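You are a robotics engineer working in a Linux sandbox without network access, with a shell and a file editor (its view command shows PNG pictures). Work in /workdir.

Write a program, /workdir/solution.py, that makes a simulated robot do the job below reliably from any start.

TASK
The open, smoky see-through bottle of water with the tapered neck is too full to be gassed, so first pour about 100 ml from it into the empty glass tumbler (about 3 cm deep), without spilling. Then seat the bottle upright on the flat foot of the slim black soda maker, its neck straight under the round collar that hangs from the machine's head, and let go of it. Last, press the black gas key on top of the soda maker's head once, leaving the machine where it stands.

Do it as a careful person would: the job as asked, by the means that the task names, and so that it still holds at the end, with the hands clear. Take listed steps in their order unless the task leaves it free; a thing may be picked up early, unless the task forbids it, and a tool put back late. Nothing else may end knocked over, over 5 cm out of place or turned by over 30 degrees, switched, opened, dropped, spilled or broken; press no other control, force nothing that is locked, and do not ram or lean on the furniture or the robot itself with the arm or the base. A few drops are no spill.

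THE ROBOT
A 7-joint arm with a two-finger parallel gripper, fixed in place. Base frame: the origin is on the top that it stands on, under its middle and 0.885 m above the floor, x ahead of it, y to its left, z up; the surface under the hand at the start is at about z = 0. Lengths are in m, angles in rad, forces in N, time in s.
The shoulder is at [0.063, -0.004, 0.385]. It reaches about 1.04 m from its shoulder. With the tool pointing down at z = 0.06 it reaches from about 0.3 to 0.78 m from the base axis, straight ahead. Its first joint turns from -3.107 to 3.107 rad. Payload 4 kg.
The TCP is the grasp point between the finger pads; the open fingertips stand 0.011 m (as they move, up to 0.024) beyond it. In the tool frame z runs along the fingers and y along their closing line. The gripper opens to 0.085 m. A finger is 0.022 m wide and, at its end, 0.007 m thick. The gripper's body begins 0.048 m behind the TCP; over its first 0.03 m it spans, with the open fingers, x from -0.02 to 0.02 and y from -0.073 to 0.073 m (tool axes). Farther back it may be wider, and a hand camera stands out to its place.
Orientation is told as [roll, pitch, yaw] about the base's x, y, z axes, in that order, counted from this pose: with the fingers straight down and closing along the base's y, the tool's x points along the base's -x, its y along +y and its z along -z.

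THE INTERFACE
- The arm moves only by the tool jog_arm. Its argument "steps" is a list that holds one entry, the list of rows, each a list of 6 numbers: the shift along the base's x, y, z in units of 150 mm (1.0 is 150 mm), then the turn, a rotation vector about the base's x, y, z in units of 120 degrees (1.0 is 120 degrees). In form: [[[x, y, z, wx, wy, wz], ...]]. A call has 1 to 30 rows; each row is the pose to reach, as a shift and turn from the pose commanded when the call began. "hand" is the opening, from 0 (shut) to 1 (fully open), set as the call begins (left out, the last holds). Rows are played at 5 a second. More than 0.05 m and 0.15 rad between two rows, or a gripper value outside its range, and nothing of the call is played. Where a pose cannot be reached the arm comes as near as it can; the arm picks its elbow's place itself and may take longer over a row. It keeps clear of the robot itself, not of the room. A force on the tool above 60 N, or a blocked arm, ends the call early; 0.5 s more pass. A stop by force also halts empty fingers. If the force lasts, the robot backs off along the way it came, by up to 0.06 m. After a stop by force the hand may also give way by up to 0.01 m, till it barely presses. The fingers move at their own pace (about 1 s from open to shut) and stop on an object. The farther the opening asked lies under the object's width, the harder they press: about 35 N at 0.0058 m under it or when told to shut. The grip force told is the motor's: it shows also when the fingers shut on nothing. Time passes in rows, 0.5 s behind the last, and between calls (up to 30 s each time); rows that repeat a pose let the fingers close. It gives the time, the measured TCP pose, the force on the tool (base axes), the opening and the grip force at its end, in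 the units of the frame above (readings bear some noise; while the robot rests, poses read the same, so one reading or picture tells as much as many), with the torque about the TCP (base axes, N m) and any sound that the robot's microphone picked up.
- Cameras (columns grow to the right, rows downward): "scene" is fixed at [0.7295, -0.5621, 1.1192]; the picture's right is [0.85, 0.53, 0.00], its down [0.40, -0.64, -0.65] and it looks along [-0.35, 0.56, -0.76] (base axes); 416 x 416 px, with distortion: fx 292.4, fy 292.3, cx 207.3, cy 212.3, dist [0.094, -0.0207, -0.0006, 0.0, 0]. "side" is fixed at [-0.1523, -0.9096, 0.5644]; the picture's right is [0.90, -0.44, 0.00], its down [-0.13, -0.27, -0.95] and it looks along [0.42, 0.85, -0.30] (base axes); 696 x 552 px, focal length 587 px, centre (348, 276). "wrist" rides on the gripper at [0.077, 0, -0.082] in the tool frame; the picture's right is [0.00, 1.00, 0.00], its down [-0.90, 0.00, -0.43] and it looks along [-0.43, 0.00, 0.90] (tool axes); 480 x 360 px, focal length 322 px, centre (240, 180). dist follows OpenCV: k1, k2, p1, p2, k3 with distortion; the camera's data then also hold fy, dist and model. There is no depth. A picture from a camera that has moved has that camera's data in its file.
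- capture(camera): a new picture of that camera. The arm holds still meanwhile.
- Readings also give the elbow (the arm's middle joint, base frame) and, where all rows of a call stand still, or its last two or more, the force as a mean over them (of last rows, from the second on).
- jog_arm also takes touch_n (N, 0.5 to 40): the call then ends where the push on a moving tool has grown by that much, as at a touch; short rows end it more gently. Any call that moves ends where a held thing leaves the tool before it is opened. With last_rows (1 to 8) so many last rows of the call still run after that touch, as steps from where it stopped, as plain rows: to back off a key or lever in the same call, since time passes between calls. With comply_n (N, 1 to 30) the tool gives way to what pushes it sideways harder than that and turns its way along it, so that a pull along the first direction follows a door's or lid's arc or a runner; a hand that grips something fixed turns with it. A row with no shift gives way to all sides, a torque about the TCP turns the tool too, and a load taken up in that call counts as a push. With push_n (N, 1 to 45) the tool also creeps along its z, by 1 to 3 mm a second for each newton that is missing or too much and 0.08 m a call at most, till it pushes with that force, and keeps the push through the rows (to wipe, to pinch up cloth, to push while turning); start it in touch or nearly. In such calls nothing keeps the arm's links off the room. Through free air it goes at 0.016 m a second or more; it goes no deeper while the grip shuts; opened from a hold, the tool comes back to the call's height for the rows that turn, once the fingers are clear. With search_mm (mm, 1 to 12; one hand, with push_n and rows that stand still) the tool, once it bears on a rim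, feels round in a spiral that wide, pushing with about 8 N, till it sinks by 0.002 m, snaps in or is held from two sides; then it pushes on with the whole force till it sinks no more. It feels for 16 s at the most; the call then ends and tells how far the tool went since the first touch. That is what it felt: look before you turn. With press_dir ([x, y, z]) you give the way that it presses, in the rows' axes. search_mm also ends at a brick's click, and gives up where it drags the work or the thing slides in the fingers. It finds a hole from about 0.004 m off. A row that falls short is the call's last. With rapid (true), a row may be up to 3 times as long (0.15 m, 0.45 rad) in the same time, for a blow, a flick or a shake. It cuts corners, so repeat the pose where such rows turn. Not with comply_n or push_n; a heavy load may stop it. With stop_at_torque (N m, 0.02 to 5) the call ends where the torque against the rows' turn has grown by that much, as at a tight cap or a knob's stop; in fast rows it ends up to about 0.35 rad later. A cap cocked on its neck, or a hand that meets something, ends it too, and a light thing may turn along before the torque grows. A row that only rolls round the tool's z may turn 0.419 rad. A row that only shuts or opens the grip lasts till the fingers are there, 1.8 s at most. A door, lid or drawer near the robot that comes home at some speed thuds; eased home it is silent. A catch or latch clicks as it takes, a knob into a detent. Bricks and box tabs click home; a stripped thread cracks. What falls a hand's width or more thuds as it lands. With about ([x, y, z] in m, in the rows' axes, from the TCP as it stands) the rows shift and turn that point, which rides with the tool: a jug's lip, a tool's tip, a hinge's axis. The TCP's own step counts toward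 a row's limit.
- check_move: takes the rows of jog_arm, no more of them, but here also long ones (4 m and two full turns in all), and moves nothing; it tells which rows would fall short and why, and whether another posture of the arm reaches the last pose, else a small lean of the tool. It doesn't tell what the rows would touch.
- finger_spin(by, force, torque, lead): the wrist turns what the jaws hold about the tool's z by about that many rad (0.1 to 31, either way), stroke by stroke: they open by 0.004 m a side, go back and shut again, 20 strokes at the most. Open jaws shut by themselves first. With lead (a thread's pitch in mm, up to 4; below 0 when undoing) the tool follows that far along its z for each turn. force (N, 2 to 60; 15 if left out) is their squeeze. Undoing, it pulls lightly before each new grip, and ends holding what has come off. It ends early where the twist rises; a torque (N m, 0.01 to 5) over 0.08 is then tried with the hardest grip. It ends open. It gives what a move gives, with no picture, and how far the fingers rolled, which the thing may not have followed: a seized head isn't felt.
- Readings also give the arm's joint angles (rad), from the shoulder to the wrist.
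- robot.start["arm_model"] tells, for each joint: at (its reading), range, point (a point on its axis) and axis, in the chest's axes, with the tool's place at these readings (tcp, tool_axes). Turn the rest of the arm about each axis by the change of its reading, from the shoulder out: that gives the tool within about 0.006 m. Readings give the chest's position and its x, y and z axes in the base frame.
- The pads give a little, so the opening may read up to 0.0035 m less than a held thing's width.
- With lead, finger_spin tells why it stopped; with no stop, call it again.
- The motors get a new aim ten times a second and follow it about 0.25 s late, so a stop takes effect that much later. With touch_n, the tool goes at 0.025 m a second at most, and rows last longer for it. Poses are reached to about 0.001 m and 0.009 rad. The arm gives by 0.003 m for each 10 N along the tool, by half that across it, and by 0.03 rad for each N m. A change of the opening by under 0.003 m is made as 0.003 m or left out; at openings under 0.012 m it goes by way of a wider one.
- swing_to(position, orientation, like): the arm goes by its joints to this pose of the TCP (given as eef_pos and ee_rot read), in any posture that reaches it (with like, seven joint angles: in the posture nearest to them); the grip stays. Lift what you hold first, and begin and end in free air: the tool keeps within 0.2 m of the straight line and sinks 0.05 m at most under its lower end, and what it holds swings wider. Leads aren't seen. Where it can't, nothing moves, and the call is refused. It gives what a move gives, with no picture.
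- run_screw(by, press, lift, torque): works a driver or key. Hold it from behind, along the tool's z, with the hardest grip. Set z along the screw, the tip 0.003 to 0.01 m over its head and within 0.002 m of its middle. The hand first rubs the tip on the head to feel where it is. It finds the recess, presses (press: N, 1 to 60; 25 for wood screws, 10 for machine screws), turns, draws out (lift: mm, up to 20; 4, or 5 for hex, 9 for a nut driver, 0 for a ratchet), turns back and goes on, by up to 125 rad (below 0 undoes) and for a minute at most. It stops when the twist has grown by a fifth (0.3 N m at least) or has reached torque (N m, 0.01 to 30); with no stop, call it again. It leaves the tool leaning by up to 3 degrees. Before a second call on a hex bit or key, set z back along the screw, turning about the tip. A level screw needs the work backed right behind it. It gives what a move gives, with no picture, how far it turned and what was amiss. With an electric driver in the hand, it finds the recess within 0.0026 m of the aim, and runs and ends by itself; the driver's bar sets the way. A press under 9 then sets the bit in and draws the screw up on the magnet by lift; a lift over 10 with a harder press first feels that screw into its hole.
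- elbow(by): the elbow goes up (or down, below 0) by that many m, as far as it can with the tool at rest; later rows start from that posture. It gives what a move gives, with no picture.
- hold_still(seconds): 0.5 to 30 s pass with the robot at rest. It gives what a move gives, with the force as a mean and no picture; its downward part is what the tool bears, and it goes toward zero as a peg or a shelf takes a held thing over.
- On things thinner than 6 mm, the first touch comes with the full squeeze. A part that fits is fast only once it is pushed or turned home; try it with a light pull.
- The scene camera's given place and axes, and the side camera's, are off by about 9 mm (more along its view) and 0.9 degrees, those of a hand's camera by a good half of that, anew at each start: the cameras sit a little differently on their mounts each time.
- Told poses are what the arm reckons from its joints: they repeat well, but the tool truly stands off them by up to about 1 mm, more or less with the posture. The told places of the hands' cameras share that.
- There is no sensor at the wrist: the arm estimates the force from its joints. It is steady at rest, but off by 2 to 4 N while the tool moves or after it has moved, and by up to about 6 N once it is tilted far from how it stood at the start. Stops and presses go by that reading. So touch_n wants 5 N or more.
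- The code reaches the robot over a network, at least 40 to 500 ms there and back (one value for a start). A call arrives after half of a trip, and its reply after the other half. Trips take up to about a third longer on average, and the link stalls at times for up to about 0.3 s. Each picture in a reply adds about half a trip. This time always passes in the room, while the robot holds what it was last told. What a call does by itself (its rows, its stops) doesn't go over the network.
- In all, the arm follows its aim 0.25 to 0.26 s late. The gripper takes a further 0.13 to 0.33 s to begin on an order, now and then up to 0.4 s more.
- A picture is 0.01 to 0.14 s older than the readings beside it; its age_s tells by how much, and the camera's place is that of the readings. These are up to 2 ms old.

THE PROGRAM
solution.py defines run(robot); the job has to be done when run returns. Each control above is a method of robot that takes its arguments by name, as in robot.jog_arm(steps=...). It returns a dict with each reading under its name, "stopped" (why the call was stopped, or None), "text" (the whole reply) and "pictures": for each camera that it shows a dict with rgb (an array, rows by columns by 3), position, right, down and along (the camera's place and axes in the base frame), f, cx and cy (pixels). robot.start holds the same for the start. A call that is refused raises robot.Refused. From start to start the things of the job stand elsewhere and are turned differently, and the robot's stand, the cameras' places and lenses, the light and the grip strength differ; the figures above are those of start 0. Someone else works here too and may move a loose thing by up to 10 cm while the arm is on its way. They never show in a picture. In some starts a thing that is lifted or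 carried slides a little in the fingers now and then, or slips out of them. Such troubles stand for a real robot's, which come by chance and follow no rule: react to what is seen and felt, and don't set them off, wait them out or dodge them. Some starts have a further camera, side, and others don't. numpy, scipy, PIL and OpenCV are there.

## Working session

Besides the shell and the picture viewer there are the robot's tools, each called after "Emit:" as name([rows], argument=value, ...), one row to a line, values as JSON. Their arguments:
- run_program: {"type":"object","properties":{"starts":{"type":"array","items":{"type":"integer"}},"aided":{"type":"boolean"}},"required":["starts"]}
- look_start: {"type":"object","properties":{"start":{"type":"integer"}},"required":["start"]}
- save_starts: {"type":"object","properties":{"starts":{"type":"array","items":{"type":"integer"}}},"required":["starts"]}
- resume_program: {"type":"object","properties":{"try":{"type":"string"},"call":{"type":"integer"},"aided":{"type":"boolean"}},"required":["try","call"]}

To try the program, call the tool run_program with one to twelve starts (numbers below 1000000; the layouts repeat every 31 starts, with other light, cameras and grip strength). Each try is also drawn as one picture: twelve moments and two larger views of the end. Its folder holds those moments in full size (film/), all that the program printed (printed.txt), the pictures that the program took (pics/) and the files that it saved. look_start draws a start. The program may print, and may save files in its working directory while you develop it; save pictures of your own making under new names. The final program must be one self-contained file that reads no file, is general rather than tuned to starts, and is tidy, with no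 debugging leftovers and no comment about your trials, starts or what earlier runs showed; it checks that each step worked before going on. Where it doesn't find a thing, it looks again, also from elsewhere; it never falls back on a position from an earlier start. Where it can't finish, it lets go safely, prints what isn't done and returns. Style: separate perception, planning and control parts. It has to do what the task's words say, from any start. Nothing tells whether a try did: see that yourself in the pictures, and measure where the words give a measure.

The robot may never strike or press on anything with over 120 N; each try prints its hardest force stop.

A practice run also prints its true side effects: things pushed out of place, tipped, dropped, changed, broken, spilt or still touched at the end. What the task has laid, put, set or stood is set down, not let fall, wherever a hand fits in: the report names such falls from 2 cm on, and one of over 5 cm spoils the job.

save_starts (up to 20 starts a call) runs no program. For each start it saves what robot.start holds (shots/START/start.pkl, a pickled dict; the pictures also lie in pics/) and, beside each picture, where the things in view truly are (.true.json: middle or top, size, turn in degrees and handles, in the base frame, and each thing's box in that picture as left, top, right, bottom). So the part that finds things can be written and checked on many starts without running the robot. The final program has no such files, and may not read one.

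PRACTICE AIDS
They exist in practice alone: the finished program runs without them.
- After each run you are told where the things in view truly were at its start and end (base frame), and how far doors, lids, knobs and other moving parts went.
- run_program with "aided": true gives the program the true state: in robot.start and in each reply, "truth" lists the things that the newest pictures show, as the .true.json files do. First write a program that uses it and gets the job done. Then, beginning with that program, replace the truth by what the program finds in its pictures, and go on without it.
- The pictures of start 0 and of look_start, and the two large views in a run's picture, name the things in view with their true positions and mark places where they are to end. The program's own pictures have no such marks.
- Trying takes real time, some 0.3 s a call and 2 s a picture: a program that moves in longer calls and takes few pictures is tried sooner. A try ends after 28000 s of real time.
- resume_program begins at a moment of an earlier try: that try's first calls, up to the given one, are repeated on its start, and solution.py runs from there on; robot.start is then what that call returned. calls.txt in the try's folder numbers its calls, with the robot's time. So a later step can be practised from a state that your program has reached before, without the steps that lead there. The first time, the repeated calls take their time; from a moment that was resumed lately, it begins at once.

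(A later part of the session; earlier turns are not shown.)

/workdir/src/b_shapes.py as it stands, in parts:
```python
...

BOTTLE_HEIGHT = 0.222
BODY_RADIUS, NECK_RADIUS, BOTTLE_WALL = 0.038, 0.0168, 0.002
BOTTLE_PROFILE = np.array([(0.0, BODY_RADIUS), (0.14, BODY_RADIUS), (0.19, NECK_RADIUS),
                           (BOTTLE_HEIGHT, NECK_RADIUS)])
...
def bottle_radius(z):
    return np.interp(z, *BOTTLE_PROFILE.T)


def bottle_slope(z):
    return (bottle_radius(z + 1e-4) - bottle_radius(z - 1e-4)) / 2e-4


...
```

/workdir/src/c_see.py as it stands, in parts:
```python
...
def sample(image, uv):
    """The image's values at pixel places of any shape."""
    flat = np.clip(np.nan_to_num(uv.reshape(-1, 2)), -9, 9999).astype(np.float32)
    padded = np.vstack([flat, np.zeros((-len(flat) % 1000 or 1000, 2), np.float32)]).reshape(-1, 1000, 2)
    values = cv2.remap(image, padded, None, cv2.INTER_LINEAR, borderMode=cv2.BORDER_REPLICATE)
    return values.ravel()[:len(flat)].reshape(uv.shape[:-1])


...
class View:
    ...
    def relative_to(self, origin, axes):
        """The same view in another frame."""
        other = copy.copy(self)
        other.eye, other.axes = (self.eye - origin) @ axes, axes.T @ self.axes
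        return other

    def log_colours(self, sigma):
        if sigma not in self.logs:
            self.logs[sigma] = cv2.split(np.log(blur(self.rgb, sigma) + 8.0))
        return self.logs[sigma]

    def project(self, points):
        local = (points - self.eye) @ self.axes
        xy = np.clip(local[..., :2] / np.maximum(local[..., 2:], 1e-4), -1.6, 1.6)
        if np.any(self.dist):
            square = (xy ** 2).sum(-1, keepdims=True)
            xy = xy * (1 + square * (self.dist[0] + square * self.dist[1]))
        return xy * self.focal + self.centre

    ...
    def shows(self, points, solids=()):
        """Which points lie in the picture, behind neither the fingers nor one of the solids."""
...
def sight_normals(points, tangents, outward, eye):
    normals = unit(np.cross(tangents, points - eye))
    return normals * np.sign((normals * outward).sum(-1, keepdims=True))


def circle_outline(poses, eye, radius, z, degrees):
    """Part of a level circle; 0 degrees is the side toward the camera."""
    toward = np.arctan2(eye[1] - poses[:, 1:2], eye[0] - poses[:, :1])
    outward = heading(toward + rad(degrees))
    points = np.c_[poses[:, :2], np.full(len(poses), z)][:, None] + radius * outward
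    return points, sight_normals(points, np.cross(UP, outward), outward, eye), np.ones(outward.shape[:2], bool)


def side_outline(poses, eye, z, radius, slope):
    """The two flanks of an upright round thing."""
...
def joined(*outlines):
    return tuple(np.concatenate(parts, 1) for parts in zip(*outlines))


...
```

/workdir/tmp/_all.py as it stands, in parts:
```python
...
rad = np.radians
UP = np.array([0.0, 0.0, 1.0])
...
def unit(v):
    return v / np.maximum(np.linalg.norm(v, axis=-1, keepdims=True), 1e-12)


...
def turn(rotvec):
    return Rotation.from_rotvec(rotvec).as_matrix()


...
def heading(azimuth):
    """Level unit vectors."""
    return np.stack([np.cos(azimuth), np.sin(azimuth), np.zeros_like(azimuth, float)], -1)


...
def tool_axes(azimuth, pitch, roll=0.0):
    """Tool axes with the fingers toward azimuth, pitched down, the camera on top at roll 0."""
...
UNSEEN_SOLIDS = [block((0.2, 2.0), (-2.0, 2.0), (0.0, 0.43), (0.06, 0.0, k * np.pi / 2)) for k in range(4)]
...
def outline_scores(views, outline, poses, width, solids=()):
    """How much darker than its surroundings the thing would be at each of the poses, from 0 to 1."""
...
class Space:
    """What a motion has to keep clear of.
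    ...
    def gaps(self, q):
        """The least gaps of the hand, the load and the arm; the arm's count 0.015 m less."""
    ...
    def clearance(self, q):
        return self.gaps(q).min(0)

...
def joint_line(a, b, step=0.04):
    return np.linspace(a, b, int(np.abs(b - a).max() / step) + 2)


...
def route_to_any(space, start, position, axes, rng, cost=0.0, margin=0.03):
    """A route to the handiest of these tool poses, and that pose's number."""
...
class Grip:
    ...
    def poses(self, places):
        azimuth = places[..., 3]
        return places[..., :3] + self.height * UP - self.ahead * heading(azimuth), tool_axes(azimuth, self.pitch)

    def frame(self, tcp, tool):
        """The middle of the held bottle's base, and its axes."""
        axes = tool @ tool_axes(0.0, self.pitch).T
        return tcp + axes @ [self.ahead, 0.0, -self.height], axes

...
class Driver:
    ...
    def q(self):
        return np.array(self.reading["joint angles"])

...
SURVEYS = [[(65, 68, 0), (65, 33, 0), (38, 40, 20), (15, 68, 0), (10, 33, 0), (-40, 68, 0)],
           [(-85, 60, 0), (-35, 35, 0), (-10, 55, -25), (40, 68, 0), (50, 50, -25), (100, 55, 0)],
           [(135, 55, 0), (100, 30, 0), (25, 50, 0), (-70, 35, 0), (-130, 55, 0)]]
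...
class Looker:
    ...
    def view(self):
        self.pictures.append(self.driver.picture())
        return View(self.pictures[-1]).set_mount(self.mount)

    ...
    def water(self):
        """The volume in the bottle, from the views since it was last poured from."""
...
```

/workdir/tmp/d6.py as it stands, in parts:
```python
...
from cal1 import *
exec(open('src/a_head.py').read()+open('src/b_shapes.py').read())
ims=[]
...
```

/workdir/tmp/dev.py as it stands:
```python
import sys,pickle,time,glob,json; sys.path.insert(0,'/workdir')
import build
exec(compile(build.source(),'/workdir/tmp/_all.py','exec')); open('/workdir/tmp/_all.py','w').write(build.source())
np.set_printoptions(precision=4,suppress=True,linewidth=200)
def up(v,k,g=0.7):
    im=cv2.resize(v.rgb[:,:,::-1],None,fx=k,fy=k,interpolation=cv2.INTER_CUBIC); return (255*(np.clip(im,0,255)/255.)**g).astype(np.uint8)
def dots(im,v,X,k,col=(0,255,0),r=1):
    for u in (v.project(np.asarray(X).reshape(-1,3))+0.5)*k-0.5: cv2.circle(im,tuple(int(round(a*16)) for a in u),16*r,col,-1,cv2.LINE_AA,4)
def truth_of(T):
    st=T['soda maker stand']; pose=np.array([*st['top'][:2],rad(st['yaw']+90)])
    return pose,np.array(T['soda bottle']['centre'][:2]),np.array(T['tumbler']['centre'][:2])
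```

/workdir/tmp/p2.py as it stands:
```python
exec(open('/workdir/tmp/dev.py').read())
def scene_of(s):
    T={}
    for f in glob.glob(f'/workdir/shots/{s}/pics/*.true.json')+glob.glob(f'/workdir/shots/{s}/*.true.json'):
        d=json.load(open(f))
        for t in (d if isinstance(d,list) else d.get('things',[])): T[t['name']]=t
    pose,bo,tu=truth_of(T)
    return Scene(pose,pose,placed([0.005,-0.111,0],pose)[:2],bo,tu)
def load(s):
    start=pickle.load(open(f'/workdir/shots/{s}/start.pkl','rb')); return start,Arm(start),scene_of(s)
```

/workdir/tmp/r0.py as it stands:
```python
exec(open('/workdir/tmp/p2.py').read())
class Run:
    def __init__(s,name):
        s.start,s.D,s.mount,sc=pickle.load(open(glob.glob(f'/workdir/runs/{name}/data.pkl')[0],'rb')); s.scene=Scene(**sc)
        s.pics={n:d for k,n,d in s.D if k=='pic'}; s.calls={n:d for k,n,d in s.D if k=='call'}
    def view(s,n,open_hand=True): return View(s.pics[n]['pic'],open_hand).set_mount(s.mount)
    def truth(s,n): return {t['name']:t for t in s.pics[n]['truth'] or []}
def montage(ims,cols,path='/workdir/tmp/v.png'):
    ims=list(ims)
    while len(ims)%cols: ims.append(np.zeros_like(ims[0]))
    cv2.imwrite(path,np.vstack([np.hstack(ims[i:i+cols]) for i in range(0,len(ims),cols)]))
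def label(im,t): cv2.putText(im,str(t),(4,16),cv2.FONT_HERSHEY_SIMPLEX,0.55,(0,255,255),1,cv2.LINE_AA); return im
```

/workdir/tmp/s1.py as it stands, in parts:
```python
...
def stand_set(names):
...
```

View /workdir/tmp/v.png

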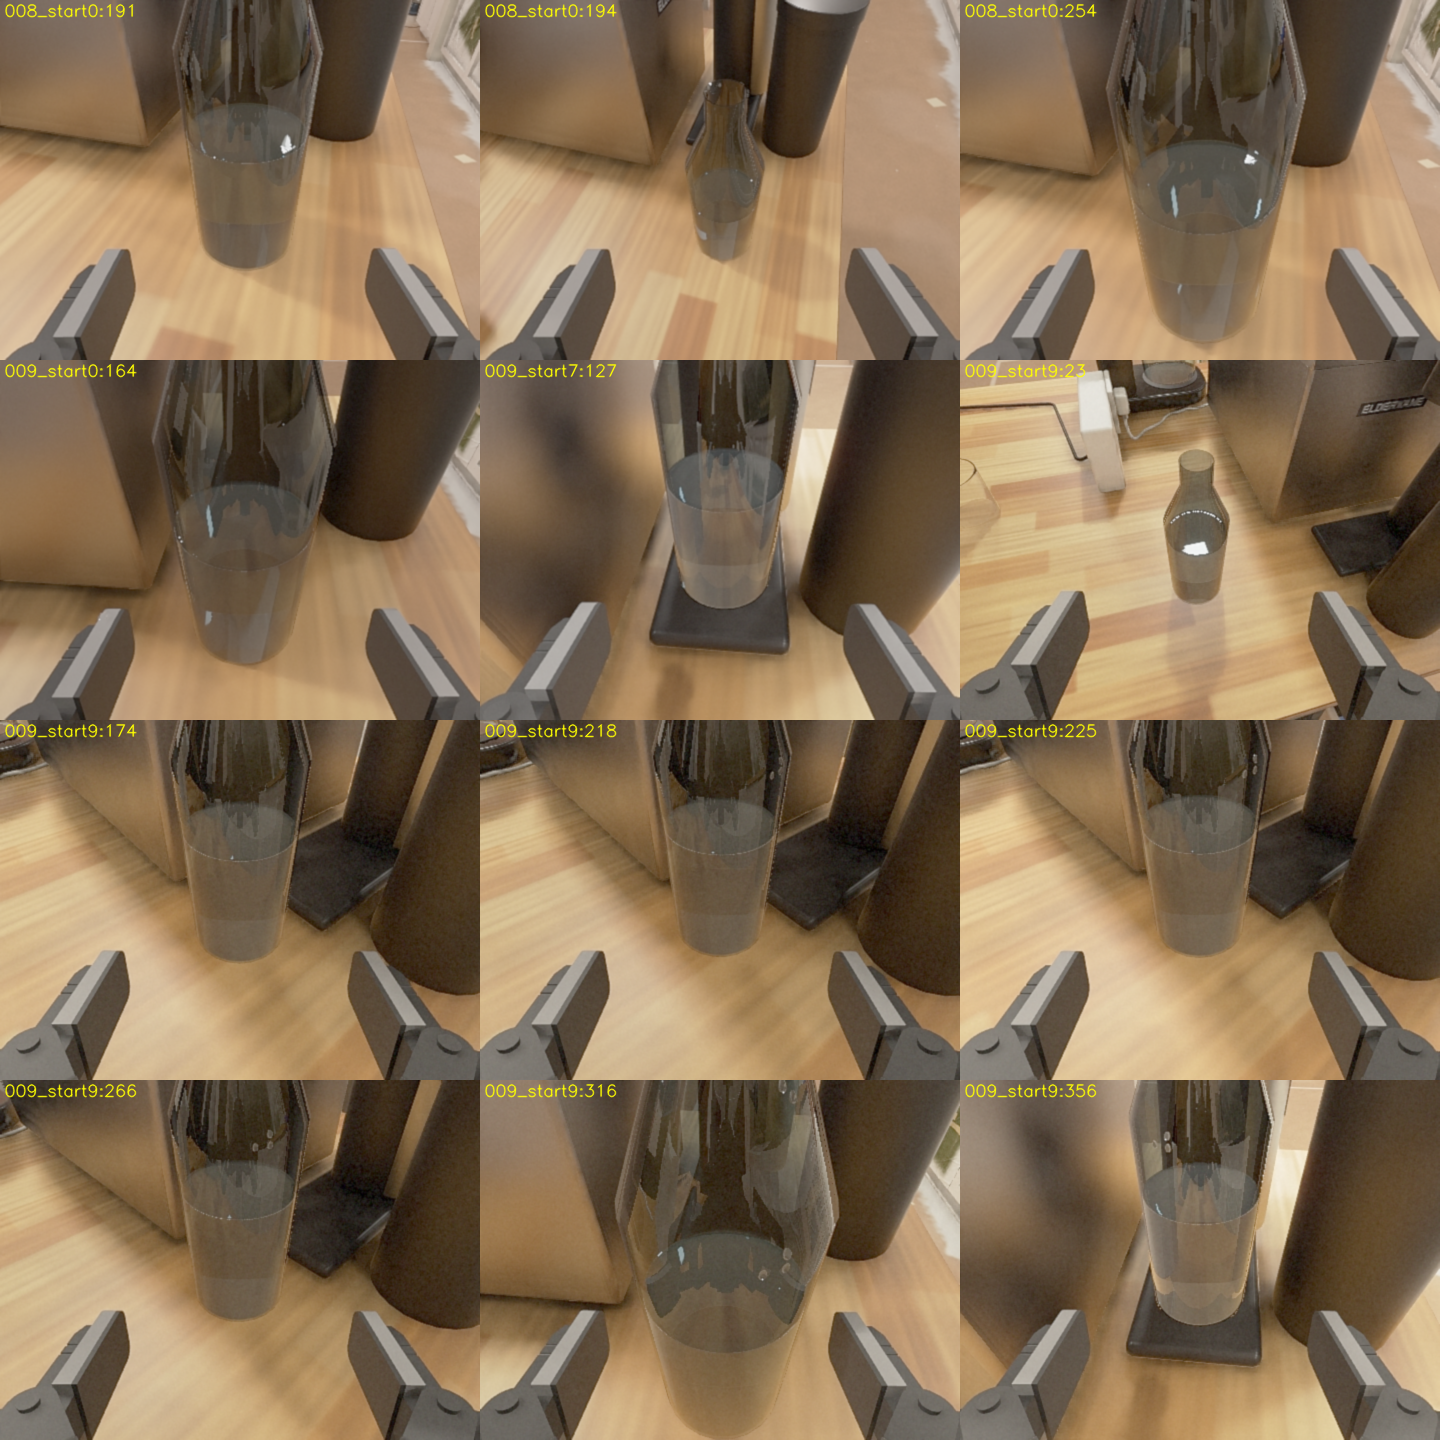

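```bash
cd /workdir && python - <<'EOF'
s=open('src/c_see2.py').read()
new='''# The bottle close up: its see-through wall shows as a faint, sharp edge against anything,
# and its water as bluer than what lies around it.

def colour_steps(view, points, normals, sigma, shifts=(0.0,)):
    """The change of the logarithm of each colour outward across an outline, and so many pixels beyond it."""
    uv = view.project(points)
    across = unit(view.project(points + 1e-4 * normals) - uv)
    return [np.stack([sample(channel, uv + (shift + 1.5 * sigma) * across)
                      - sample(channel, uv + (shift - 1.5 * sigma) * across)
                      for channel in view.log_colours(sigma)], -1) for shift in shifts]


def mean_shown(view, values, points, used):
    used = used & view.shows(points)
    return (values * used).sum(1) / (used.sum(1) + 0.1 * used.shape[1])


def glass_scores(view, outline, sigma):
    """How much there is an edge on each outline, and none just outside of it."""
    points, normals, used = outline
    millimetre = 0.001 * view.focal[0] / np.linalg.norm(points.mean((0, 1)) - view.eye)
    edge, *beyond = np.linalg.norm(colour_steps(view, points, normals, sigma,
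                                                (0.0, 2.7 * sigma, 2.7 * sigma + millimetre)), axis=-1)
    values = np.minimum(edge / 0.1, 1) - 0.75 * np.minimum(np.max(beyond, 0) / 0.15, 1)
    return mean_shown(view, values, points, used)


def water_scores(view, outline, sigma):
    """How much each outline bounds water."""
    points, normals, used = outline
    steps, = colour_steps(view, points, normals, sigma)
    warmer = np.clip((steps[..., 0] - steps[..., 2]) / 0.15, -0.3, 1)
    return mean_shown(view, (warmer + np.minimum(np.linalg.norm(steps, axis=-1) / 0.3, 1)) / 2, points, used)


def glass_outline(eyes, lowest):
    """The flanks and the shoulder of the bottle in its own frame, for each place of the camera in that frame."""
    body = np.linspace(lowest, SHOULDER_HEIGHT - 0.001, int((SHOULDER_HEIGHT - lowest) / 0.009) + 5)
    z = np.r_[body, np.linspace(SHOULDER_HEIGHT + 0.001, 0.187, 12), np.linspace(0.193, 0.219, 6)]
    flanks = side_outline(np.zeros((len(eyes), 2)), eyes.T[..., None], z, bottle_radius(z) - 0.0002, bottle_slope(z))
    share = np.linspace(0.15, 0.85, 5)[:, None]
    outward = np.hstack([unit((flanks[0][:, k - 1, None] * (1 - share) + flanks[0][:, k, None] * share) * [1, 1, 0])
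                         for k in (len(body), len(body) + len(z))])
    shoulder = SHOULDER_HEIGHT * UP + (BODY_RADIUS - 0.0002) * outward
    return joined(flanks, (shoulder, sight_normals(shoulder, np.cross(UP, outward), outward, eyes[:, None]),
                           np.ones(outward.shape[:2], bool)))


def shore_scores(view, places, levels, sigma, sides=(180, 0)):
    """How much the water's far (180) and near (0) shore show at these places and levels."""
    return np.mean([water_scores(view, circle_outline(places, view.eye, bottle_radius(levels) - BOTTLE_WALL, levels,
                                                      side + np.linspace(-60, 60, 27)), sigma) for side in sides], 0)


def best_guess(scores, guesses, step, sigmas):
    """Climbs from a grid of guesses to the best score, on ever sharper pictures."""
    rng = np.random.default_rng(0)
    for sigma, keep, size in zip(sigmas, (60, 40, 20, 10), (1.0, 0.7, 0.4, 0.25)):
        best = guesses[np.argsort(-scores(guesses, sigma))[:keep]]
        guesses = np.vstack([best, np.repeat(best, 30, 0) + rng.normal(0, size * np.array(step), (30 * keep, len(step)))])
    final = scores(guesses, sigmas[-1])
    return guesses[np.argmax(final)], final.max()


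def find_standing(view, near, level):
    """The place of the bottle within 0.03 m of `near`, and its score. The water's level may be None."""
    def scores(places, sigma):
        bases = np.c_[places, np.zeros(len(places))]
        points, normals, used = glass_outline(view.eye - bases, 0.06)
        inner = BODY_RADIUS - BOTTLE_WALL
        flanks = side_outline(places, view.eye, np.linspace(0.008, 0.07, 10), inner, 0.0)
        bottom = circle_outline(places, view.eye, inner, BOTTLE_WALL, np.linspace(-65, 65, 14))
        parts = [glass_scores(view, (points + bases[:, None], normals, used), sigma),
                 water_scores(view, flanks, sigma), water_scores(view, bottom, sigma)]
        if level is not None:
            parts.append(shore_scores(view, places, np.full(len(places), level), sigma))
        return np.mean(parts, 0)

    shifts = np.arange(-0.03, 0.0301, 0.0015)
    return best_guess(scores, near + np.array(list(itertools.product(shifts, shifts))), [0.001, 0.001],
                      (2.0, 1.5, 1.0, 1.0))


def find_held(view, height, level):
    """How the bottle has shifted (ahead, left, up, lean ahead, lean left) at the TCP, and the score of that.

    The view's frame is that of the bottle as it is thought to be held. For a tilted bottle the level is None.
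    """
    def scores(shifts, sigma):
        axes = turn(np.c_[-shifts[:, 4], shifts[:, 3], np.zeros(len(shifts))])
        bases, back = shifts[:, :3] + height * (UP - axes[:, :, 2]), axes.transpose(0, 2, 1)
        points, normals, used = glass_outline(((view.eye - bases)[:, None] @ axes)[:, 0], 0.106)
        score = glass_scores(view, (points @ back + bases[:, None], normals @ back, used), sigma)
        if level is not None:
            surface = bases + level * axes[:, :, 2]
            score += 0.5 * shore_scores(view, surface, surface[:, 2], sigma, sides=(180,))
        unmoved = np.exp(-0.5 * ((shifts / [0.003, 0.002, 0.002, 0.03, 0.01]) ** 2).sum(1))
        return score + 0.04 * unmoved - 0.02 * ((shifts / [0.006, 0.001, 0.03, 0.15, 0.01]) ** 2).sum(1)

    shifts = itertools.product(np.arange(-0.012, 0.0121, 0.003), [0.0], np.arange(-0.039, 0.0151, 0.0015),
                               np.arange(-0.32, 0.321, 0.02), [0.0])
    return best_guess(scores, np.array(list(shifts)), [0.001, 0.0005, 0.001, 0.012, 0.005], (3.0, 2.0, 1.2, 1.2))


def water_level(sightings):
    """The water's level from views of the standing bottle, each with the bottle's place; None if unclear."""
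    levels = np.arange(0.045, 0.19, 0.00025)
    scores = np.mean([shore_scores(view, np.tile(xy, (len(levels), 1)), levels, 1.2) for view, xy in sightings], 0)
    scores = ndimage.gaussian_filter1d(scores, 1.5)
    best = np.argmax(scores)
    rival = scores[np.abs(levels - levels[best]) > 0.005].max()
    return levels[best] if scores[best] > max(0.27, 1.2 * rival) else None


'''
open('src/c_see2.py','w').write(new)
s=open('src/c_see.py').read()
s=s.replace('''    points = np.c_[poses[:, :2], np.full(len(poses), z)][:, None] + radius * outward
''','''    points = np.c_[poses[:, :2], np.broadcast_to(z, len(poses))][:, None] + np.reshape(radius, (-1, 1, 1)) * outward
''')
open('src/c_see.py','w').write(s)
s=open('src/b_shapes.py').read()
s=s.replace("BOTTLE_HEIGHT = 0.222\n","BOTTLE_HEIGHT, SHOULDER_HEIGHT = 0.222, 0.14\n").replace("(0.14, BODY_RADIUS), (0.19","(SHOULDER_HEIGHT, BODY_RADIUS), (0.19")
open('src/b_shapes.py','w').write(s)
EOF
cat > tmp/s2.py <<'EOF'
exec(open('/workdir/tmp/s1.py').read().split("if sys.argv")[0])
import multiprocessing as mp
H=stand_set(['008_start0','009_start0','009_start7','009_start9'])
def one(i):
    h=H[i]; T=h['T']; t=time.process_time(); rng=np.random.default_rng(i)
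    g=0.016 if T['centre'][2]>0.125 else 0
    v=h['view'].relative_to(g*UP,np.eye(3)); true=np.array(T['centre'][:2])
    near=true+rng.uniform(-0.015,0.015,2)
    p,sc=find_standing(v,near,None); lv=water_level([(v,p)])
    p2,sc2=find_standing(v,near,lv if lv and abs(lv-h['level'])>0.005 and T['centre'][2]<0.2 and np.linalg.norm(true-h['scene'].maker[:2])>0.25 else h['level'])
    _,miss=find_standing(v,true+0.06*heading(rng.uniform(0,7))[:2],h['level'])
    return p-true,sc,lv,p2-true,sc2,miss,time.process_time()-t
cv2.setNumThreads(1)
with mp.Pool() as p: res=p.map(one,range(len(H)))
for h,(e,sc,lv,e2,sc2,miss,t) in zip(H,res):
    print(h['name'],h['n'],'tilt',h['T']['tilt'],'err',np.round(e*1000,1),'%.2f'%sc,'lev',lv and round(lv,4),'| known',np.round(e2*1000,1),'%.2f'%sc2,'miss %.2f'%miss)
print(t)
EOF
python tmp/s2.py
```

```text
008_start0 18 tilt 0 err [ 3.9 13.5] 0.51 lev None | known [3.1 1.1] 0.51 miss 0.33
008_start0 33 tilt 0 err [-1.7  2.5] 0.46 lev 0.1163 | known [-0.2 -0.6] 0.48 miss 0.33
008_start0 51 tilt 0 err [-0.1  1.4] 0.52 lev 0.1168 | known [-0.5  1.7] 0.53 miss 0.33
008_start0 57 tilt 0 err [ 1.  -0.1] 0.52 lev 0.1158 | known [-1.1  1.6] 0.51 miss 0.34
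008_start0 64 tilt 0 err [0.3 0.1] 0.52 lev 0.1163 | known [-0.3  0.2] 0.51 miss 0.30
008_start0 73 tilt 0 err [1.3 0.8] 0.52 lev 0.116 | known [-0.7  2.1] 0.51 miss 0.32
008_start0 100 tilt 0 err [2.4 0.9] 0.53 lev 0.098 | known [2.5 0.9] 0.59 miss 0.20
008_start0 108 tilt 0 err [1.8 0.3] 0.53 lev 0.0975 | known [-0.1  2.2] 0.53 miss 0.29
008_start0 133 tilt 0 err [1.2 0.1] 0.53 lev 0.0898 | known [1.3 0.1] 0.58 miss 0.26
008_start0 145 tilt 0 err [2.1 0.6] 0.54 lev 0.089 | known [-0.2  1. ] 0.58 miss 0.29
008_start0 165 tilt 0 err [1.  1.9] 0.62 lev 0.089 | known [0.1 0.7] 0.61 miss 0.20
008_start0 179 tilt 0 err [-0.3  2.3] 0.58 lev 0.0893 | known [-0.9  1.1] 0.59 miss 0.20
008_start0 191 tilt 0 err [0.  2.8] 0.58 lev 0.0893 | known [-0.9  1.3] 0.59 miss 0.31
008_start0 194 tilt 0 err [ 8.  17.1] 0.49 lev None | known [1.5 0.3] 0.51 miss 0.26
008_start0 196 tilt 0 err [ 8.9 19.7] 0.48 lev None | known [2.6 1. ] 0.49 miss 0.28
008_start0 216 tilt 0 err [2.9 2.7] 0.59 lev 0.0873 | known [2.7 2.4] 0.57 miss 0.25
008_start0 227 tilt 0 err [1.4 2.2] 0.58 lev 0.0888 | known [-0.8  1.4] 0.59 miss 0.35
008_start0 239 tilt 0 err [1.2 1.5] 0.58 lev 0.089 | known [-0.1  0.4] 0.58 miss 0.19
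008_start0 254 tilt 0 err [0.9 2.2] 0.42 lev 0.0893 | known [-0.3  1.3] 0.48 miss 0.28
008_start0 268 tilt 0 err [-0.   2.2] 0.57 lev 0.0888 | known [-2.  1.] 0.58 miss 0.31
009_start0 18 tilt 0 err [ 4.  14.2] 0.52 lev None | known [ 4.4 14.9] 0.49 miss 0.49
009_start0 35 tilt 0 err [-0.6 -1.8] 0.47 lev 0.1178 | known [-0.5 -1.8] 0.50 miss 0.19
009_start0 55 tilt 0 err [2.1 1.3] 0.54 lev 0.115 | known [2.2 1.4] 0.57 miss 0.34
009_start0 64 tilt 0 err [2.3 1.6] 0.53 lev 0.116 | known [2.2 1.6] 0.51 miss 0.30
009_start0 74 tilt 0 err [1.8 1.7] 0.54 lev 0.1155 | known [1.9 1.8] 0.54 miss 0.25
009_start0 98 tilt 0 err [1.7 1.5] 0.56 lev 0.095 | known [-0.2  1.6] 0.56 miss 0.27
009_start0 122 tilt 0 err [2.6 1.9] 0.57 lev 0.0888 | known [0.7 2.3] 0.56 miss 0.31
009_start0 131 tilt 0 err [2.3 2.4] 0.56 lev 0.0885 | known [0.6 2.3] 0.58 miss 0.27
009_start0 153 tilt 0 err [0.7 2.4] 0.55 lev 0.088 | known [0.1 1.9] 0.51 miss 0.18
009_start0 164 tilt 0 err [-0.4  1.6] 0.51 lev 0.0885 | known [-0.9  1. ] 0.49 miss 0.27
009_start0 167 tilt 0 err [0.7 0.7] 0.45 lev 0.088 | known [-0.3  0.4] 0.48 miss 0.34
009_start0 169 tilt 0 err [-1.3  2.2] 0.59 lev 0.0875 | known [-1.5 -0.6] 0.60 miss 0.19
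009_start0 187 tilt 0 err [1.  1.2] 0.57 lev 0.0885 | known [0.3 1.1] 0.54 miss 0.25
009_start0 207 tilt 0 err [0.5 2.2] 0.55 lev 0.088 | known [-2.1  0.4] 0.53 miss 0.29
009_start0 232 tilt 14 err [18.1 21.9] 0.41 lev 0.0853 | known [18.2 21.8] 0.35 miss 0.30
009_start0 255 tilt 18 err [25.9 27.4] 0.38 lev 0.0828 | known [25.9 27.4] 0.31 miss 0.31
009_start0 258 tilt 18 err [-7.7 30.3] 0.20 lev None | known [-8.4 29.4] 0.22 miss 0.37
009_start0 260 tilt 18 err [27.5 27.3] 0.36 lev None | known [27.9 27.5] 0.30 miss 0.33
009_start0 272 tilt 18 err [29.5 27.5] 0.28 lev None | known [ 1.7 16.8] 0.25 miss 0.20
009_start0 274 tilt 18 err [22.6 30.6] 0.35 lev None | known [25.7 29. ] 0.32 miss 0.36
009_start0 277 tilt 18 err [-23.1 -24.2] 0.00 lev None | known [-23.1 -24.2] 0.00 miss 0.00
009_start0 279 tilt 18 err [-16.4 -22. ] 0.00 lev None | known [-16.4 -22. ] 0.00 miss 0.00
009_start0 303 tilt 18 err [28.2 27.9] 0.40 lev None | known [28.4 28.1] 0.34 miss 0.30
009_start0 305 tilt 18 err [38.7 16.9] 0.29 lev None | known [39.2 16.4] 0.27 miss 0.36
009_start0 307 tilt 18 err [20.1 24.6] 0.28 lev None | known [ 1.9 18.1] 0.24 miss 0.17
009_start0 334 tilt 18 err [30.6 30.8] 0.29 lev None | known [30.5 31.2] 0.26 miss 0.24
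009_start7 27 tilt 0 err [-3.2 -0.5] 0.44 lev 0.1145 | known [-3.  -0.6] 0.49 miss 0.29
009_start7 31 tilt 0 err [-2.2  0.1] 0.54 lev 0.117 | known [-2.2  0.1] 0.56 miss 0.32
009_start7 43 tilt 0 err [-14.8  13.1] 0.44 lev None | known [-2.5  1.1] 0.37 miss 0.26
009_start7 52 tilt 0 err [-2.   1.4] 0.46 lev 0.1173 | known [-1.9  1.2] 0.50 miss 0.32
009_start7 76 tilt 0 err [-10.4  16.8] 0.37 lev 0.09 | known [-8.9 13.7] 0.39 miss 0.26
009_start7 100 tilt 0 err [-2.3  1.9] 0.45 lev 0.0885 | known [-1.3  0.8] 0.50 miss 0.32
009_start7 105 tilt 0 err [-3.3  2.5] 0.45 lev 0.0875 | known [-1.5  1. ] 0.48 miss 0.26
009_start7 127 tilt 0 err [-28.2 -15.9] 0.42 lev None | known [1.2 2. ] 0.49 miss 0.28
009_start9 23 tilt 0 err [ 8.4 31.9] 0.52 lev None | known [-0.7  1.1] 0.49 miss 0.36
009_start9 25 tilt 0 err [ 7.5 31.1] 0.48 lev 0.0858 | known [ 7.6 30.9] 0.49 miss 0.44
009_start9 30 tilt 0 err [-2.  3.] 0.44 lev 0.1163 | known [-1.3 -0.1] 0.50 miss 0.25
009_start9 46 tilt 0 err [-1.2  1.1] 0.53 lev 0.1168 | known [ 0.1 -0.3] 0.58 miss 0.25
009_start9 57 tilt 0 err [-2.2  0.6] 0.60 lev 0.1168 | known [-1.1 -0. ] 0.61 miss 0.31
009_start9 68 tilt 0 err [-1.6  0.7] 0.54 lev 0.1168 | known [-0.5 -0.3] 0.58 miss 0.29
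009_start9 77 tilt 0 err [-2.  -0.2] 0.62 lev 0.117 | known [-1.6 -0.4] 0.63 miss 0.24
009_start9 86 tilt 0 err [-2.1  0.2] 0.62 lev 0.117 | known [-1.4 -0.3] 0.63 miss 0.21
009_start9 98 tilt 0 err [-1.7  0.7] 0.59 lev 0.117 | known [-0.8  0.2] 0.63 miss 0.21
009_start9 106 tilt 0 err [-2.2  0.3] 0.62 lev 0.1168 | known [ 0.  -0.6] 0.61 miss 0.27
009_start9 127 tilt 0 err [-3.2 -0.3] 0.62 lev 0.0938 | known [ 0.  -1.2] 0.61 miss 0.34
009_start9 134 tilt 0 err [-3.3  0.7] 0.53 lev 0.0933 | known [-0.1  0. ] 0.55 miss 0.30
009_start9 145 tilt 0 err [-1.6  1.1] 0.54 lev 0.0933 | known [-0.2 -0.2] 0.54 miss 0.29
009_start9 169 tilt 0 err [2.7 0.4] 0.57 lev 0.0928 | known [0.7 0.4] 0.53 miss 0.23
009_start9 174 tilt 0 err [0.6 1.2] 0.59 lev 0.0933 | known [0.  0.4] 0.60 miss 0.25
009_start9 188 tilt 0 err [1.9 0.1] 0.57 lev 0.0933 | known [ 0.4 -0.1] 0.55 miss 0.32
009_start9 199 tilt 0 err [ 0.4 -1.8] 0.55 lev 0.0938 | known [-0.5 -1.2] 0.56 miss 0.36
009_start9 208 tilt 0 err [-0.   1.3] 0.58 lev 0.093 | known [-0.9  0.8] 0.60 miss 0.37
009_start9 218 tilt 0 err [0.2 0.9] 0.57 lev 0.093 | known [-0.3  0. ] 0.59 miss 0.31
009_start9 225 tilt 0 err [0.3 1.9] 0.57 lev 0.0928 | known [-0.5  0.5] 0.59 miss 0.29
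009_start9 228 tilt 0 err [0.2 2.5] 0.56 lev 0.0913 | known [-0.8  1.8] 0.58 miss 0.30
009_start9 230 tilt 0 err [0.2 1.9] 0.60 lev 0.0938 | known [-0.6  0.9] 0.62 miss 0.24
009_start9 233 tilt 0 err [0.4 3.1] 0.62 lev 0.0928 | known [-0.2  2.3] 0.63 miss 0.29
009_start9 235 tilt 0 err [-0.1  1.9] 0.61 lev 0.093 | known [-0.7  0.5] 0.62 miss 0.32
009_start9 263 tilt 0 err [ 2.1 -0.3] 0.56 lev 0.093 | known [ 1.1 -0.2] 0.54 miss 0.22
009_start9 266 tilt 0 err [1.6 1.5] 0.57 lev 0.0928 | known [0.2 0.6] 0.60 miss 0.39
009_start9 269 tilt 0 err [3.  4.1] 0.64 lev 0.0903 | known [0.2 2.7] 0.62 miss 0.35
009_start9 271 tilt 0 err [2.6 3.9] 0.64 lev 0.092 | known [0.2 1.6] 0.65 miss 0.52
009_start9 292 tilt 0 err [0.8 2.4] 0.51 lev None | known [0.6 1.9] 0.55 miss 0.39
009_start9 302 tilt 0 err [1.8 1.6] 0.60 lev 0.0923 | known [0.1 0.2] 0.61 miss 0.23
009_start9 316 tilt 0 err [6.8 2.8] 0.35 lev 0.0888 | known [0.2 0.1] 0.41 miss 0.29
009_start9 322 tilt 0 err [ 13.7 -13.3] 0.43 lev None | known [ 0.5 -1.5] 0.39 miss 0.29
009_start9 324 tilt 0 err [ 2.7 -3.2] 0.56 lev 0.091 | known [ 0.5 -1.2] 0.55 miss 0.25
009_start9 333 tilt 0 err [2.6 2.3] 0.44 lev 0.093 | known [-1.9 -0.6] 0.50 miss 0.30
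009_start9 356 tilt 0 err [-30.  -13.9] 0.44 lev 0.1123 | known [0.9 0.5] 0.51 miss 0.34
1.377334267000002
```

```bash
cd /workdir && python - <<'EOF'
s=open('src/c_see2.py').read()
s=s.replace('''        bottom = circle_outline(places, view.eye, inner, BOTTLE_WALL, np.linspace(-65, 65, 14))
        parts = [glass_scores(view, (points + bases[:, None], normals, used), sigma),
''','''        bottom = circle_outline(places, view.eye, inner, 0.0035, np.linspace(-65, 65, 14))
        parts = [glass_scores(view, (points + bases[:, None], normals, used), sigma),
                 outline_scores([view], bottle_outline, places, 0.0015 * sigma),
''')
open('src/c_see2.py','w').write(s)
s=open('tmp/s2.py').read()
s=s.replace("for h,(e,sc,lv,e2,sc2,miss,t) in zip(H,res):\n    print(","""for h,(e,sc,lv,e2,sc2,miss,t) in zip(H,res):
    if h['T']['tilt']>5: continue
    d=unit(np.array(h['T']['centre'][:2])-h['view'].eye[:2]); E.append([e@d*1000,np.cross(d,e)*1000,e2@d*1000,np.cross(d,e2)*1000,sc,sc2,miss,h['est']@d*1000-np.array(h['T']['centre'][:2])@d*1000])
    if max(np.linalg.norm(e),np.linalg.norm(e2))>0.003 or lv is None or miss>0.36: print(""").replace("cv2.setNumThreads(1)","cv2.setNumThreads(1); E=[]; warnings.simplefilter('ignore')")
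s+="E=np.array(E); print(np.median(E,0),np.median(np.abs(E-np.median(E,0)),0)); print(np.sort(E[:,4])[:8],np.sort(E[:,5])[:8],np.sort(E[:,6])[-8:])\n"
open('tmp/s2.py','w').write(s)
EOF
python tmp/s2.py
```

```text
008_start0 18 tilt 0 err [2.3 2.3] 0.47 lev 0.1135 | known [1.6 1.3] 0.49 miss 0.27
008_start0 194 tilt 0 err [ 7.6 15.7] 0.39 lev None | known [ 1.7 -0.6] 0.43 miss 0.21
008_start0 196 tilt 0 err [ 8.7 19.6] 0.38 lev None | known [2.6 0.2] 0.40 miss 0.22
008_start0 216 tilt 0 err [2.5 2. ] 0.47 lev 0.088 | known [2.3 1.4] 0.49 miss 0.19
009_start0 18 tilt 0 err [2.1 1.9] 0.46 lev 0.1133 | known [1.8 2. ] 0.50 miss 0.43
009_start0 64 tilt 0 err [1.  3.5] 0.50 lev 0.1163 | known [1.  3.5] 0.49 miss 0.28
009_start0 167 tilt 0 err [ 0.5 -0.1] 0.36 lev None | known [0.3 0.1] 0.39 miss 0.29
009_start0 169 tilt 0 err [-3.1  1. ] 0.47 lev 0.0898 | known [-3.2  0.6] 0.50 miss 0.16
009_start7 127 tilt 0 err [4.9 7.8] 0.35 lev 0.0863 | known [0.8 1.4] 0.41 miss 0.21
009_start9 23 tilt 0 err [-0.7  1.2] 0.44 lev None | known [-0.6  0.6] 0.51 miss 0.33
009_start9 174 tilt 0 err [-3.4  2.8] 0.38 lev 0.0945 | known [-0.   0.2] 0.46 miss 0.22
009_start9 199 tilt 0 err [-0.5 -3.8] 0.39 lev 0.0928 | known [-0.  -1.6] 0.44 miss 0.29
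009_start9 218 tilt 0 err [-3.7  2.9] 0.40 lev 0.0943 | known [-1.7 -0.8] 0.45 miss 0.26
009_start9 271 tilt 0 err [0.4 2.7] 0.49 lev 0.0935 | known [0.1 1.7] 0.53 miss 0.44
009_start9 292 tilt 0 err [2.6 0.2] 0.36 lev None | known [2.4 0.1] 0.43 miss 0.33
009_start9 316 tilt 0 err [6.9 2.9] 0.27 lev 0.0885 | known [ 0.6 -0.5] 0.33 miss 0.26
009_start9 322 tilt 0 err [ 10.8 -10.7] 0.34 lev None | known [-0.6  0.2] 0.37 miss 0.22
009_start9 356 tilt 0 err [-30.4  -0.5] 0.33 lev 0.109 | known [-1.  -2.3] 0.38 miss 0.25
1.1564111139999937
[1.1392 0.8428 0.4208 0.765  0.4621 0.5001 0.223  0.0943] [0.6658 0.642  0.5879 0.5998 0.0411 0.0317 0.0397 1.1159]
[0.2657 0.331  0.3397 0.348  0.349  0.3554 0.3604 0.3703] [0.331  0.3695 0.3759 0.3948 0.4024 0.4066 0.4176 0.4189] [0.3183 0.3196 0.3272 0.3302 0.3443 0.3483 0.4268 0.437 ]
```

```bash
cd /workdir && python - <<'EOF'
s=open('src/c_see2.py').read()
s=s.replace('''                 outline_scores([view], bottle_outline, places, 0.0015 * sigma),
''','')
s=s.replace('''        parts = [glass_scores(view, (points + bases[:, None], normals, used), sigma),
                 water_scores(view, flanks, sigma), water_scores(view, bottom, sigma)]
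        if level is not None:
            parts.append(shore_scores(view, places, np.full(len(places), level), sigma))
        return np.mean(parts, 0)
''','''        return np.mean([glass_scores(view, (points + bases[:, None], normals, used), sigma),
                        water_scores(view, flanks, sigma), water_scores(view, bottom, sigma),
                        shore_scores(view, places, np.full(len(places), level), sigma)], 0)
''')
s=s.replace('''"""The place of the bottle within 0.03 m of `near`, and its score. The water's level may be None."""''','''"""The place of the bottle within 0.03 m of `near` even before dark things, and its score."""''')
open('src/c_see2.py','w').write(s)
EOF
cat runs/009_start16/log.txt | cut -c1-200; cat > tmp/q1.py <<'EOF'
exec(open('/workdir/tmp/p2.py').read())
for s in range(20):
    start,arm,scene=load(s); q=np.array(start['joint angles']); rng=np.random.default_rng(0)
    space=Space(arm,UNSEEN_SOLIDS); out=[]
    print(s,np.round(q,2),np.round(start['eef_pos'],2),'gap %.3f'%space.clearance(q[None])[0],end=' | ')
    for azimuth,pitch,roll in rad(SURVEYS[0]):
        o=np.array([0,.04,.08,.12]); position=[0.06,0,0.56]+(0.66-0.27*pitch+o)[:,None]*heading(azimuth)
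        t=time.process_time()
        try: route,_=route_to_any(space,q,position,tool_axes(azimuth+0*o,pitch,roll),rng,5*o)
        except Trouble: print('X',end=' '); continue
        print('%d/%.1f'%(len(route),sum(np.abs(b-a).max() for a,b in zip(route,route[1:]))),end=' '); q=route[-1]
    print()
EOF
python tmp/q1.py
```

```text
   0.0  > find  
   0.0    > find_all  
   0.0      > survey  
  31.3        . #1 swing  tcp [0.4527, 0.1682, 0.5109] F [-0.4, -0.7, -2.4] op 0.0851  
  34.3        . #2 swing  tcp [0.4795, -0.286, 0.6688] F [1.2, -1.6, -0.3] op 0.0851  
  37.2        . #3 swing  tcp [0.1133, -0.4245, 0.9603] F [2.0, 1.0, 0.5] op 0.0851  
  40.2        . #4 swing  tcp [-0.0773, -0.0971, 1.1774] F [-3.3, 0.2, 1.5] op 0.0851  
  43.2        . #5 swing  tcp [0.1722, 0.1435, 1.22] F [-2.3, 1.7, 1.0] op 0.0851  
  43.2      ! survey Trouble the robot refused a motion (it found no way there; nothing moved)
  43.2    ! find_all Trouble the robot refused a motion (it found no way there; nothing moved)
  43.2  ! find Trouble the robot refused a motion (it found no way there; nothing moved)
  43.2  scene Scene(station=None, maker=None, canister=None, bottle=None, tumbler=None)
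0 [ 0.63  0.07  0.05  1.14 -0.    1.93  2.57] [0.33 0.18 0.6 ] gap 0.018 | 4/2.9 2/1.0 2/0.7 2/0.8 2/1.0 2/1.0 
1 [ 1.02  0.27  0.2   1.23 -0.05  1.65  2.31] [0.33 0.33 0.51] gap 0.003 | 6/2.8 2/0.9 2/0.7 2/0.7 2/1.0 2/1.0 
2 [ 0.16  0.26 -0.43  1.18  0.11  1.72  2.57] [0.42 0.18 0.53] gap 0.066 | X X X 9/5.3 2/1.0 2/1.0 
3 [ 1.05  0.23 -0.84  1.35  0.18  1.63  1.28] [0.01 0.38 0.51] gap -0.033 | 6/2.0 2/0.9 2/0.9 2/0.8 2/1.0 2/1.1 
4 [ 2.12 -0.34  1.33  1.35  0.35  1.86  2.44] [0.37 0.09 0.57] gap 0.110 | 2/2.8 2/1.0 2/0.6 2/0.7 2/1.0 2/1.0 
5 [-0.48  0.03  0.16  1.41 -0.    1.7  -2.5 ] [ 0.32 -0.19  0.54] gap 0.033 | 8/6.2 2/1.0 2/0.6 2/0.7 2/1.0 2/1.1 
6 [ 0.97  0.3  -1.06  1.18  0.27  1.8   1.19] [0.02 0.38 0.55] gap -0.021 | 6/2.7 2/0.9 2/0.8 2/0.8 2/1.0 2/1.1 
7 [ 1.04  0.42 -1.3   1.32  0.4   1.7   0.88] [-0.05  0.37  0.51] gap -0.031 | 5/2.9 2/0.9 2/0.8 2/0.7 2/1.0 2/1.1 
8 [ 1.22  0.16 -0.44  1.38  0.07  1.61  1.49] [0.06 0.37 0.51] gap -0.031 | 6/1.9 2/0.9 2/0.6 2/0.7 2/1.0 2/1.0 
9 [ 0.92  0.26  0.07  1.13 -0.02  1.75  2.28] [0.33 0.32 0.54] gap 0.011 | 9/5.3 2/1.0 2/0.7 2/0.7 2/1.0 2/1.0 
10 [ 1.03  0.22 -0.8   1.21  0.16  1.77  1.36] [0.04 0.37 0.55] gap -0.018 | 6/2.0 2/0.9 2/0.8 2/0.7 2/1.0 2/1.1 
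11 [ 1.03  0.19 -0.62  1.38  0.1   1.62  1.48] [0.07 0.37 0.5 ] gap -0.014 | 7/2.4 2/0.9 2/0.7 2/0.7 2/1.0 2/1.0 
12 [-1.06  0.33 -1.66  1.51  0.32  1.66  2.57] [0.37 0.06 0.5 ] gap 0.063 | 2/3.0 2/1.0 2/0.6 2/0.8 2/1.1 2/1.0 
13 [ 1.39  0.12 -0.04  1.42  0.    1.61  1.71] [0.11 0.36 0.5 ] gap -0.032 | 4/2.1 2/1.0 2/0.7 2/0.8 2/1.0 2/1.0 
14 [ 1.02  0.28 -1.    1.34  0.24  1.64  1.16] [-0.    0.38  0.51] gap -0.036 | 4/2.1 2/0.9 2/0.8 2/0.7 2/1.0 2/1.1 
15 [ 0.92  0.25  0.08  1.25 -0.02  1.64  2.3 ] [0.33 0.32 0.5 ] gap 0.010 | 4/2.8 2/0.9 2/0.7 2/0.7 2/1.0 2/1.0 
16 [ 0.02  0.27 -0.61  1.28  0.15  1.64  2.55] [0.42 0.18 0.5 ] gap 0.063 | X X X X X 6/5.9 
17 [ 2.12 -0.3   1.37  1.4   0.3   1.8   2.44] [0.36 0.11 0.55] gap 0.110 | 2/2.8 2/1.0 2/0.6 2/0.7 2/1.0 2/1.0 
18 [ 0.62  0.06  0.06  1.2  -0.    1.88  2.58] [0.33 0.18 0.59] gap 0.019 | 6/2.9 2/1.0 2/0.7 2/0.8 2/1.0 2/1.0 
19 [ 1.96 -0.62  1.12  1.56  0.58  1.83  2.39] [ 0.38 -0.01  0.51] gap 0.063 | 2/2.7 2/1.0 2/0.6 2/0.7 2/1.0 2/1.0 
```

```bash
cd /workdir && cat > tmp/q2.py <<'EOF'
exec(open('/workdir/tmp/p2.py').read())
for s in (0,2,16,5,9):
    start,arm,scene=load(s); q=np.array(start['joint angles']); rng=np.random.default_rng(0)
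    space=Space(arm,UNSEEN_SOLIDS); print(s,q,arm.low,arm.high)
    azimuth,pitch,roll=rad(SURVEYS[0][0])
    o=np.array([0,.04,.08,.12]); position=[0.06,0,0.56]+(0.66-0.27*pitch+o)[:,None]*heading(azimuth)
    jr=joint_route
    def joint_route(space,a,b,rng,margin=0.035):
        line=joint_line(a,b,0.3); print('  goal',np.round(b,2)); print(np.round(space.gaps(line),3)); r=jr(space,a,b,rng); print('  ->',r and np.round(r,2)); return r
    try: route_to_any(space,q,position,tool_axes(azimuth+0*o,pitch,roll),rng,5*o)
    except Trouble: pass
    joint_route=jr
EOF
python tmp/q2.py 2>&1 | head -120
```

```text
0 [ 0.627  0.072  0.052  1.143 -0.003  1.929  2.567] [-3.0543 -2.1991 -3.0543  0.0349 -3.0543 -2.042  -3.0543] [3.0543 2.1991 3.0543 2.5307 3.0543 2.042  3.0543]
  goal [ 2.12 -0.31  0.63  1.63  0.31  1.4  -0.34]
[[0.147 0.159 0.156 0.151 0.14  0.131 0.12  0.107 0.097 0.088 0.08 ]
 [1.    1.    1.    1.    1.    1.    1.    1.    1.    1.    1.   ]
 [0.018 0.018 0.024 0.036 0.05  0.064 0.077 0.09  0.101 0.112 0.111]
 [0.036 0.024 0.018 0.019 0.026 0.03  0.036 0.042 0.046 0.048 0.048]]
  -> [[ 0.63  0.07  0.05  1.14 -0.    1.93  2.57]
 [ 0.75 -0.02  0.11  1.14  0.05  1.91  2.41]
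 [ 1.16 -0.23  0.3   1.21  0.18  1.79  1.73]
 [ 2.12 -0.31  0.63  1.63  0.31  1.4  -0.34]]
2 [ 0.164  0.255 -0.433  1.183  0.108  1.724  2.571] [-3.0543 -2.1991 -3.0543  0.0349 -3.0543 -2.042  -3.0543] [3.0543 2.1991 3.0543 2.5307 3.0543 2.042  3.0543]
  goal [ 2.12 -0.32  0.63  1.63  0.32  1.4  -0.34]
[[0.09  0.095 0.102 0.106 0.11  0.114 0.116 0.097 0.086 0.081 0.08 ]
 [1.    1.    1.    1.    1.    1.    1.    1.    1.    1.    1.   ]
 [0.066 0.043 0.024 0.014 0.017 0.032 0.052 0.073 0.091 0.107 0.111]
 [0.107 0.075 0.045 0.02  0.007 0.007 0.012 0.021 0.03  0.04  0.048]]
  -> None
  goal [ 2.13 -0.32  0.64  1.63  0.32  1.4  -0.35]
[[0.09  0.095 0.102 0.107 0.111 0.115 0.115 0.096 0.085 0.08  0.08 ]
 [1.    1.    1.    1.    1.    1.    1.    1.    1.    1.    1.   ]
 [0.066 0.043 0.024 0.014 0.017 0.033 0.053 0.074 0.091 0.108 0.111]
 [0.107 0.074 0.044 0.02  0.006 0.007 0.012 0.021 0.03  0.04  0.048]]
  -> None
  goal [ 2.14 -0.32  0.64  1.63  0.33  1.4  -0.35]
[[0.09  0.095 0.102 0.107 0.111 0.115 0.115 0.096 0.085 0.08  0.08 ]
 [1.    1.    1.    1.    1.    1.    1.    1.    1.    1.    1.   ]
 [0.066 0.043 0.024 0.014 0.018 0.033 0.054 0.074 0.092 0.109 0.111]
 [0.107 0.074 0.044 0.02  0.006 0.007 0.012 0.021 0.03  0.04  0.049]]
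  -> None
16 [ 0.017  0.269 -0.606  1.276  0.152  1.642  2.546] [-3.0543 -2.1991 -3.0543  0.0349 -3.0543 -2.042  -3.0543] [3.0543 2.1991 3.0543 2.5307 3.0543 2.042  3.0543]
  goal [ 2.12 -0.32  0.63  1.63  0.31  1.4  -0.34]
[[0.063 0.068 0.077 0.084 0.091 0.098 0.105 0.093 0.082 0.078 0.08 ]
 [1.    1.    1.    1.    1.    1.    1.    1.    1.    1.    1.   ]
 [0.077 0.054 0.032 0.018 0.017 0.03  0.05  0.072 0.09  0.107 0.111]
 [0.117 0.083 0.051 0.024 0.007 0.005 0.008 0.017 0.026 0.038 0.048]]
  -> None
  goal [ 2.13 -0.32  0.64  1.63  0.32  1.4  -0.35]
[[0.063 0.068 0.078 0.085 0.092 0.099 0.106 0.092 0.081 0.078 0.08 ]
 [1.    1.    1.    1.    1.    1.    1.    1.    1.    1.    1.   ]
 [0.077 0.053 0.032 0.017 0.017 0.031 0.051 0.073 0.091 0.108 0.111]
 [0.117 0.083 0.051 0.024 0.007 0.005 0.008 0.017 0.026 0.038 0.049]]
  -> None
  goal [ 2.14 -0.32  0.64  1.63  0.32  1.4  -0.35]
[[0.063 0.068 0.078 0.085 0.092 0.099 0.106 0.091 0.081 0.078 0.08 ]
 [1.    1.    1.    1.    1.    1.    1.    1.    1.    1.    1.   ]
 [0.077 0.053 0.032 0.017 0.017 0.031 0.052 0.073 0.091 0.108 0.111]
 [0.117 0.083 0.051 0.024 0.007 0.005 0.008 0.017 0.027 0.038 0.049]]
  -> None
5 [-0.478  0.03   0.161  1.408 -0.005  1.703 -2.505] [-3.0543 -2.1991 -3.0543  0.0349 -3.0543 -2.042  -3.0543] [3.0543 2.1991 3.0543 2.5307 3.0543 2.042  3.0543]
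  goal [ 2.15 -0.32  0.65  1.63  0.33  1.4  -0.36]
[[0.096 0.098 0.101 0.103 0.106 0.108 0.111 0.113 0.115 0.08 ]
 [1.    1.    1.    1.    1.    1.    1.    1.    1.    1.   ]
 [0.033 0.023 0.023 0.034 0.051 0.07  0.087 0.103 0.11  0.111]
 [0.088 0.069 0.055 0.048 0.05  0.059 0.068 0.071 0.065 0.049]]
  -> [[-0.48  0.03  0.16  1.41 -0.    1.7  -2.5 ]
 [ 0.14  0.14  1.29  1.4   1.    1.61 -0.71]
 [ 0.35  0.1   2.22  1.69  1.68  1.65  1.  ]
 [ 0.27 -0.    2.53  1.89  1.89  1.73  1.36]
 [ 0.31 -0.03  2.66  2.05  1.85  1.79  1.3 ]
 [ 0.3  -0.05  2.58  1.96  1.67  1.8   1.22]
 [ 0.33 -0.08  2.41  1.91  1.59  1.81  1.03]
 [ 2.15 -0.32  0.65  1.63  0.33  1.4  -0.36]]
9 [ 0.918  0.262  0.068  1.131 -0.017  1.747  2.285] [-3.0543 -2.1991 -3.0543  0.0349 -3.0543 -2.042  -3.0543] [3.0543 2.1991 3.0543 2.5307 3.0543 2.042  3.0543]
  goal [ 2.12 -0.32  0.63  1.63  0.31  1.4  -0.34]
[[ 0.095  0.103  0.109  0.114  0.118  0.105  0.089  0.081  0.079  0.08 ]
 [ 1.     1.     1.     1.     1.     1.     1.     1.     1.     1.   ]
 [ 0.011 -0.006 -0.012 -0.002  0.018  0.042  0.066  0.086  0.104  0.111]
 [ 0.053  0.025  0.003 -0.009 -0.006  0.007  0.016  0.03   0.041  0.048]]
  -> None
  goal [ 2.13 -0.32  0.64  1.63  0.32  1.4  -0.35]
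[[ 0.095  0.103  0.11   0.115  0.118  0.104  0.089  0.081  0.079  0.08 ]
 [ 1.     1.     1.     1.     1.     1.     1.     1.     1.     1.   ]
 [ 0.011 -0.006 -0.012 -0.002  0.018  0.043  0.066  0.086  0.105  0.111]
 [ 0.053  0.025  0.003 -0.009 -0.005  0.007  0.017  0.03   0.041  0.048]]
  -> [[ 0.92  0.26  0.07  1.13 -0.02  1.75  2.28]
 [ 0.84  0.29  0.13  1.06  0.11  1.7   2.14]
 [ 0.42  0.38  1.35  1.02  0.12  1.81  2.03]
 [ 0.3   0.13  2.33  1.41 -0.32  1.82  2.01]
 [ 0.33 -0.23  2.34  1.61 -0.41  1.82  1.78]
 [ 0.86 -0.32  1.38  1.32 -0.24  1.71  1.19]
 [ 1.64 -0.33  0.57  1.52  0.12  1.53  0.33]
 [ 1.78 -0.3   0.64  1.7   0.19  1.49  0.23]
 [ 2.13 -0.32  0.64  1.63  0.32  1.4  -0.35]]
```

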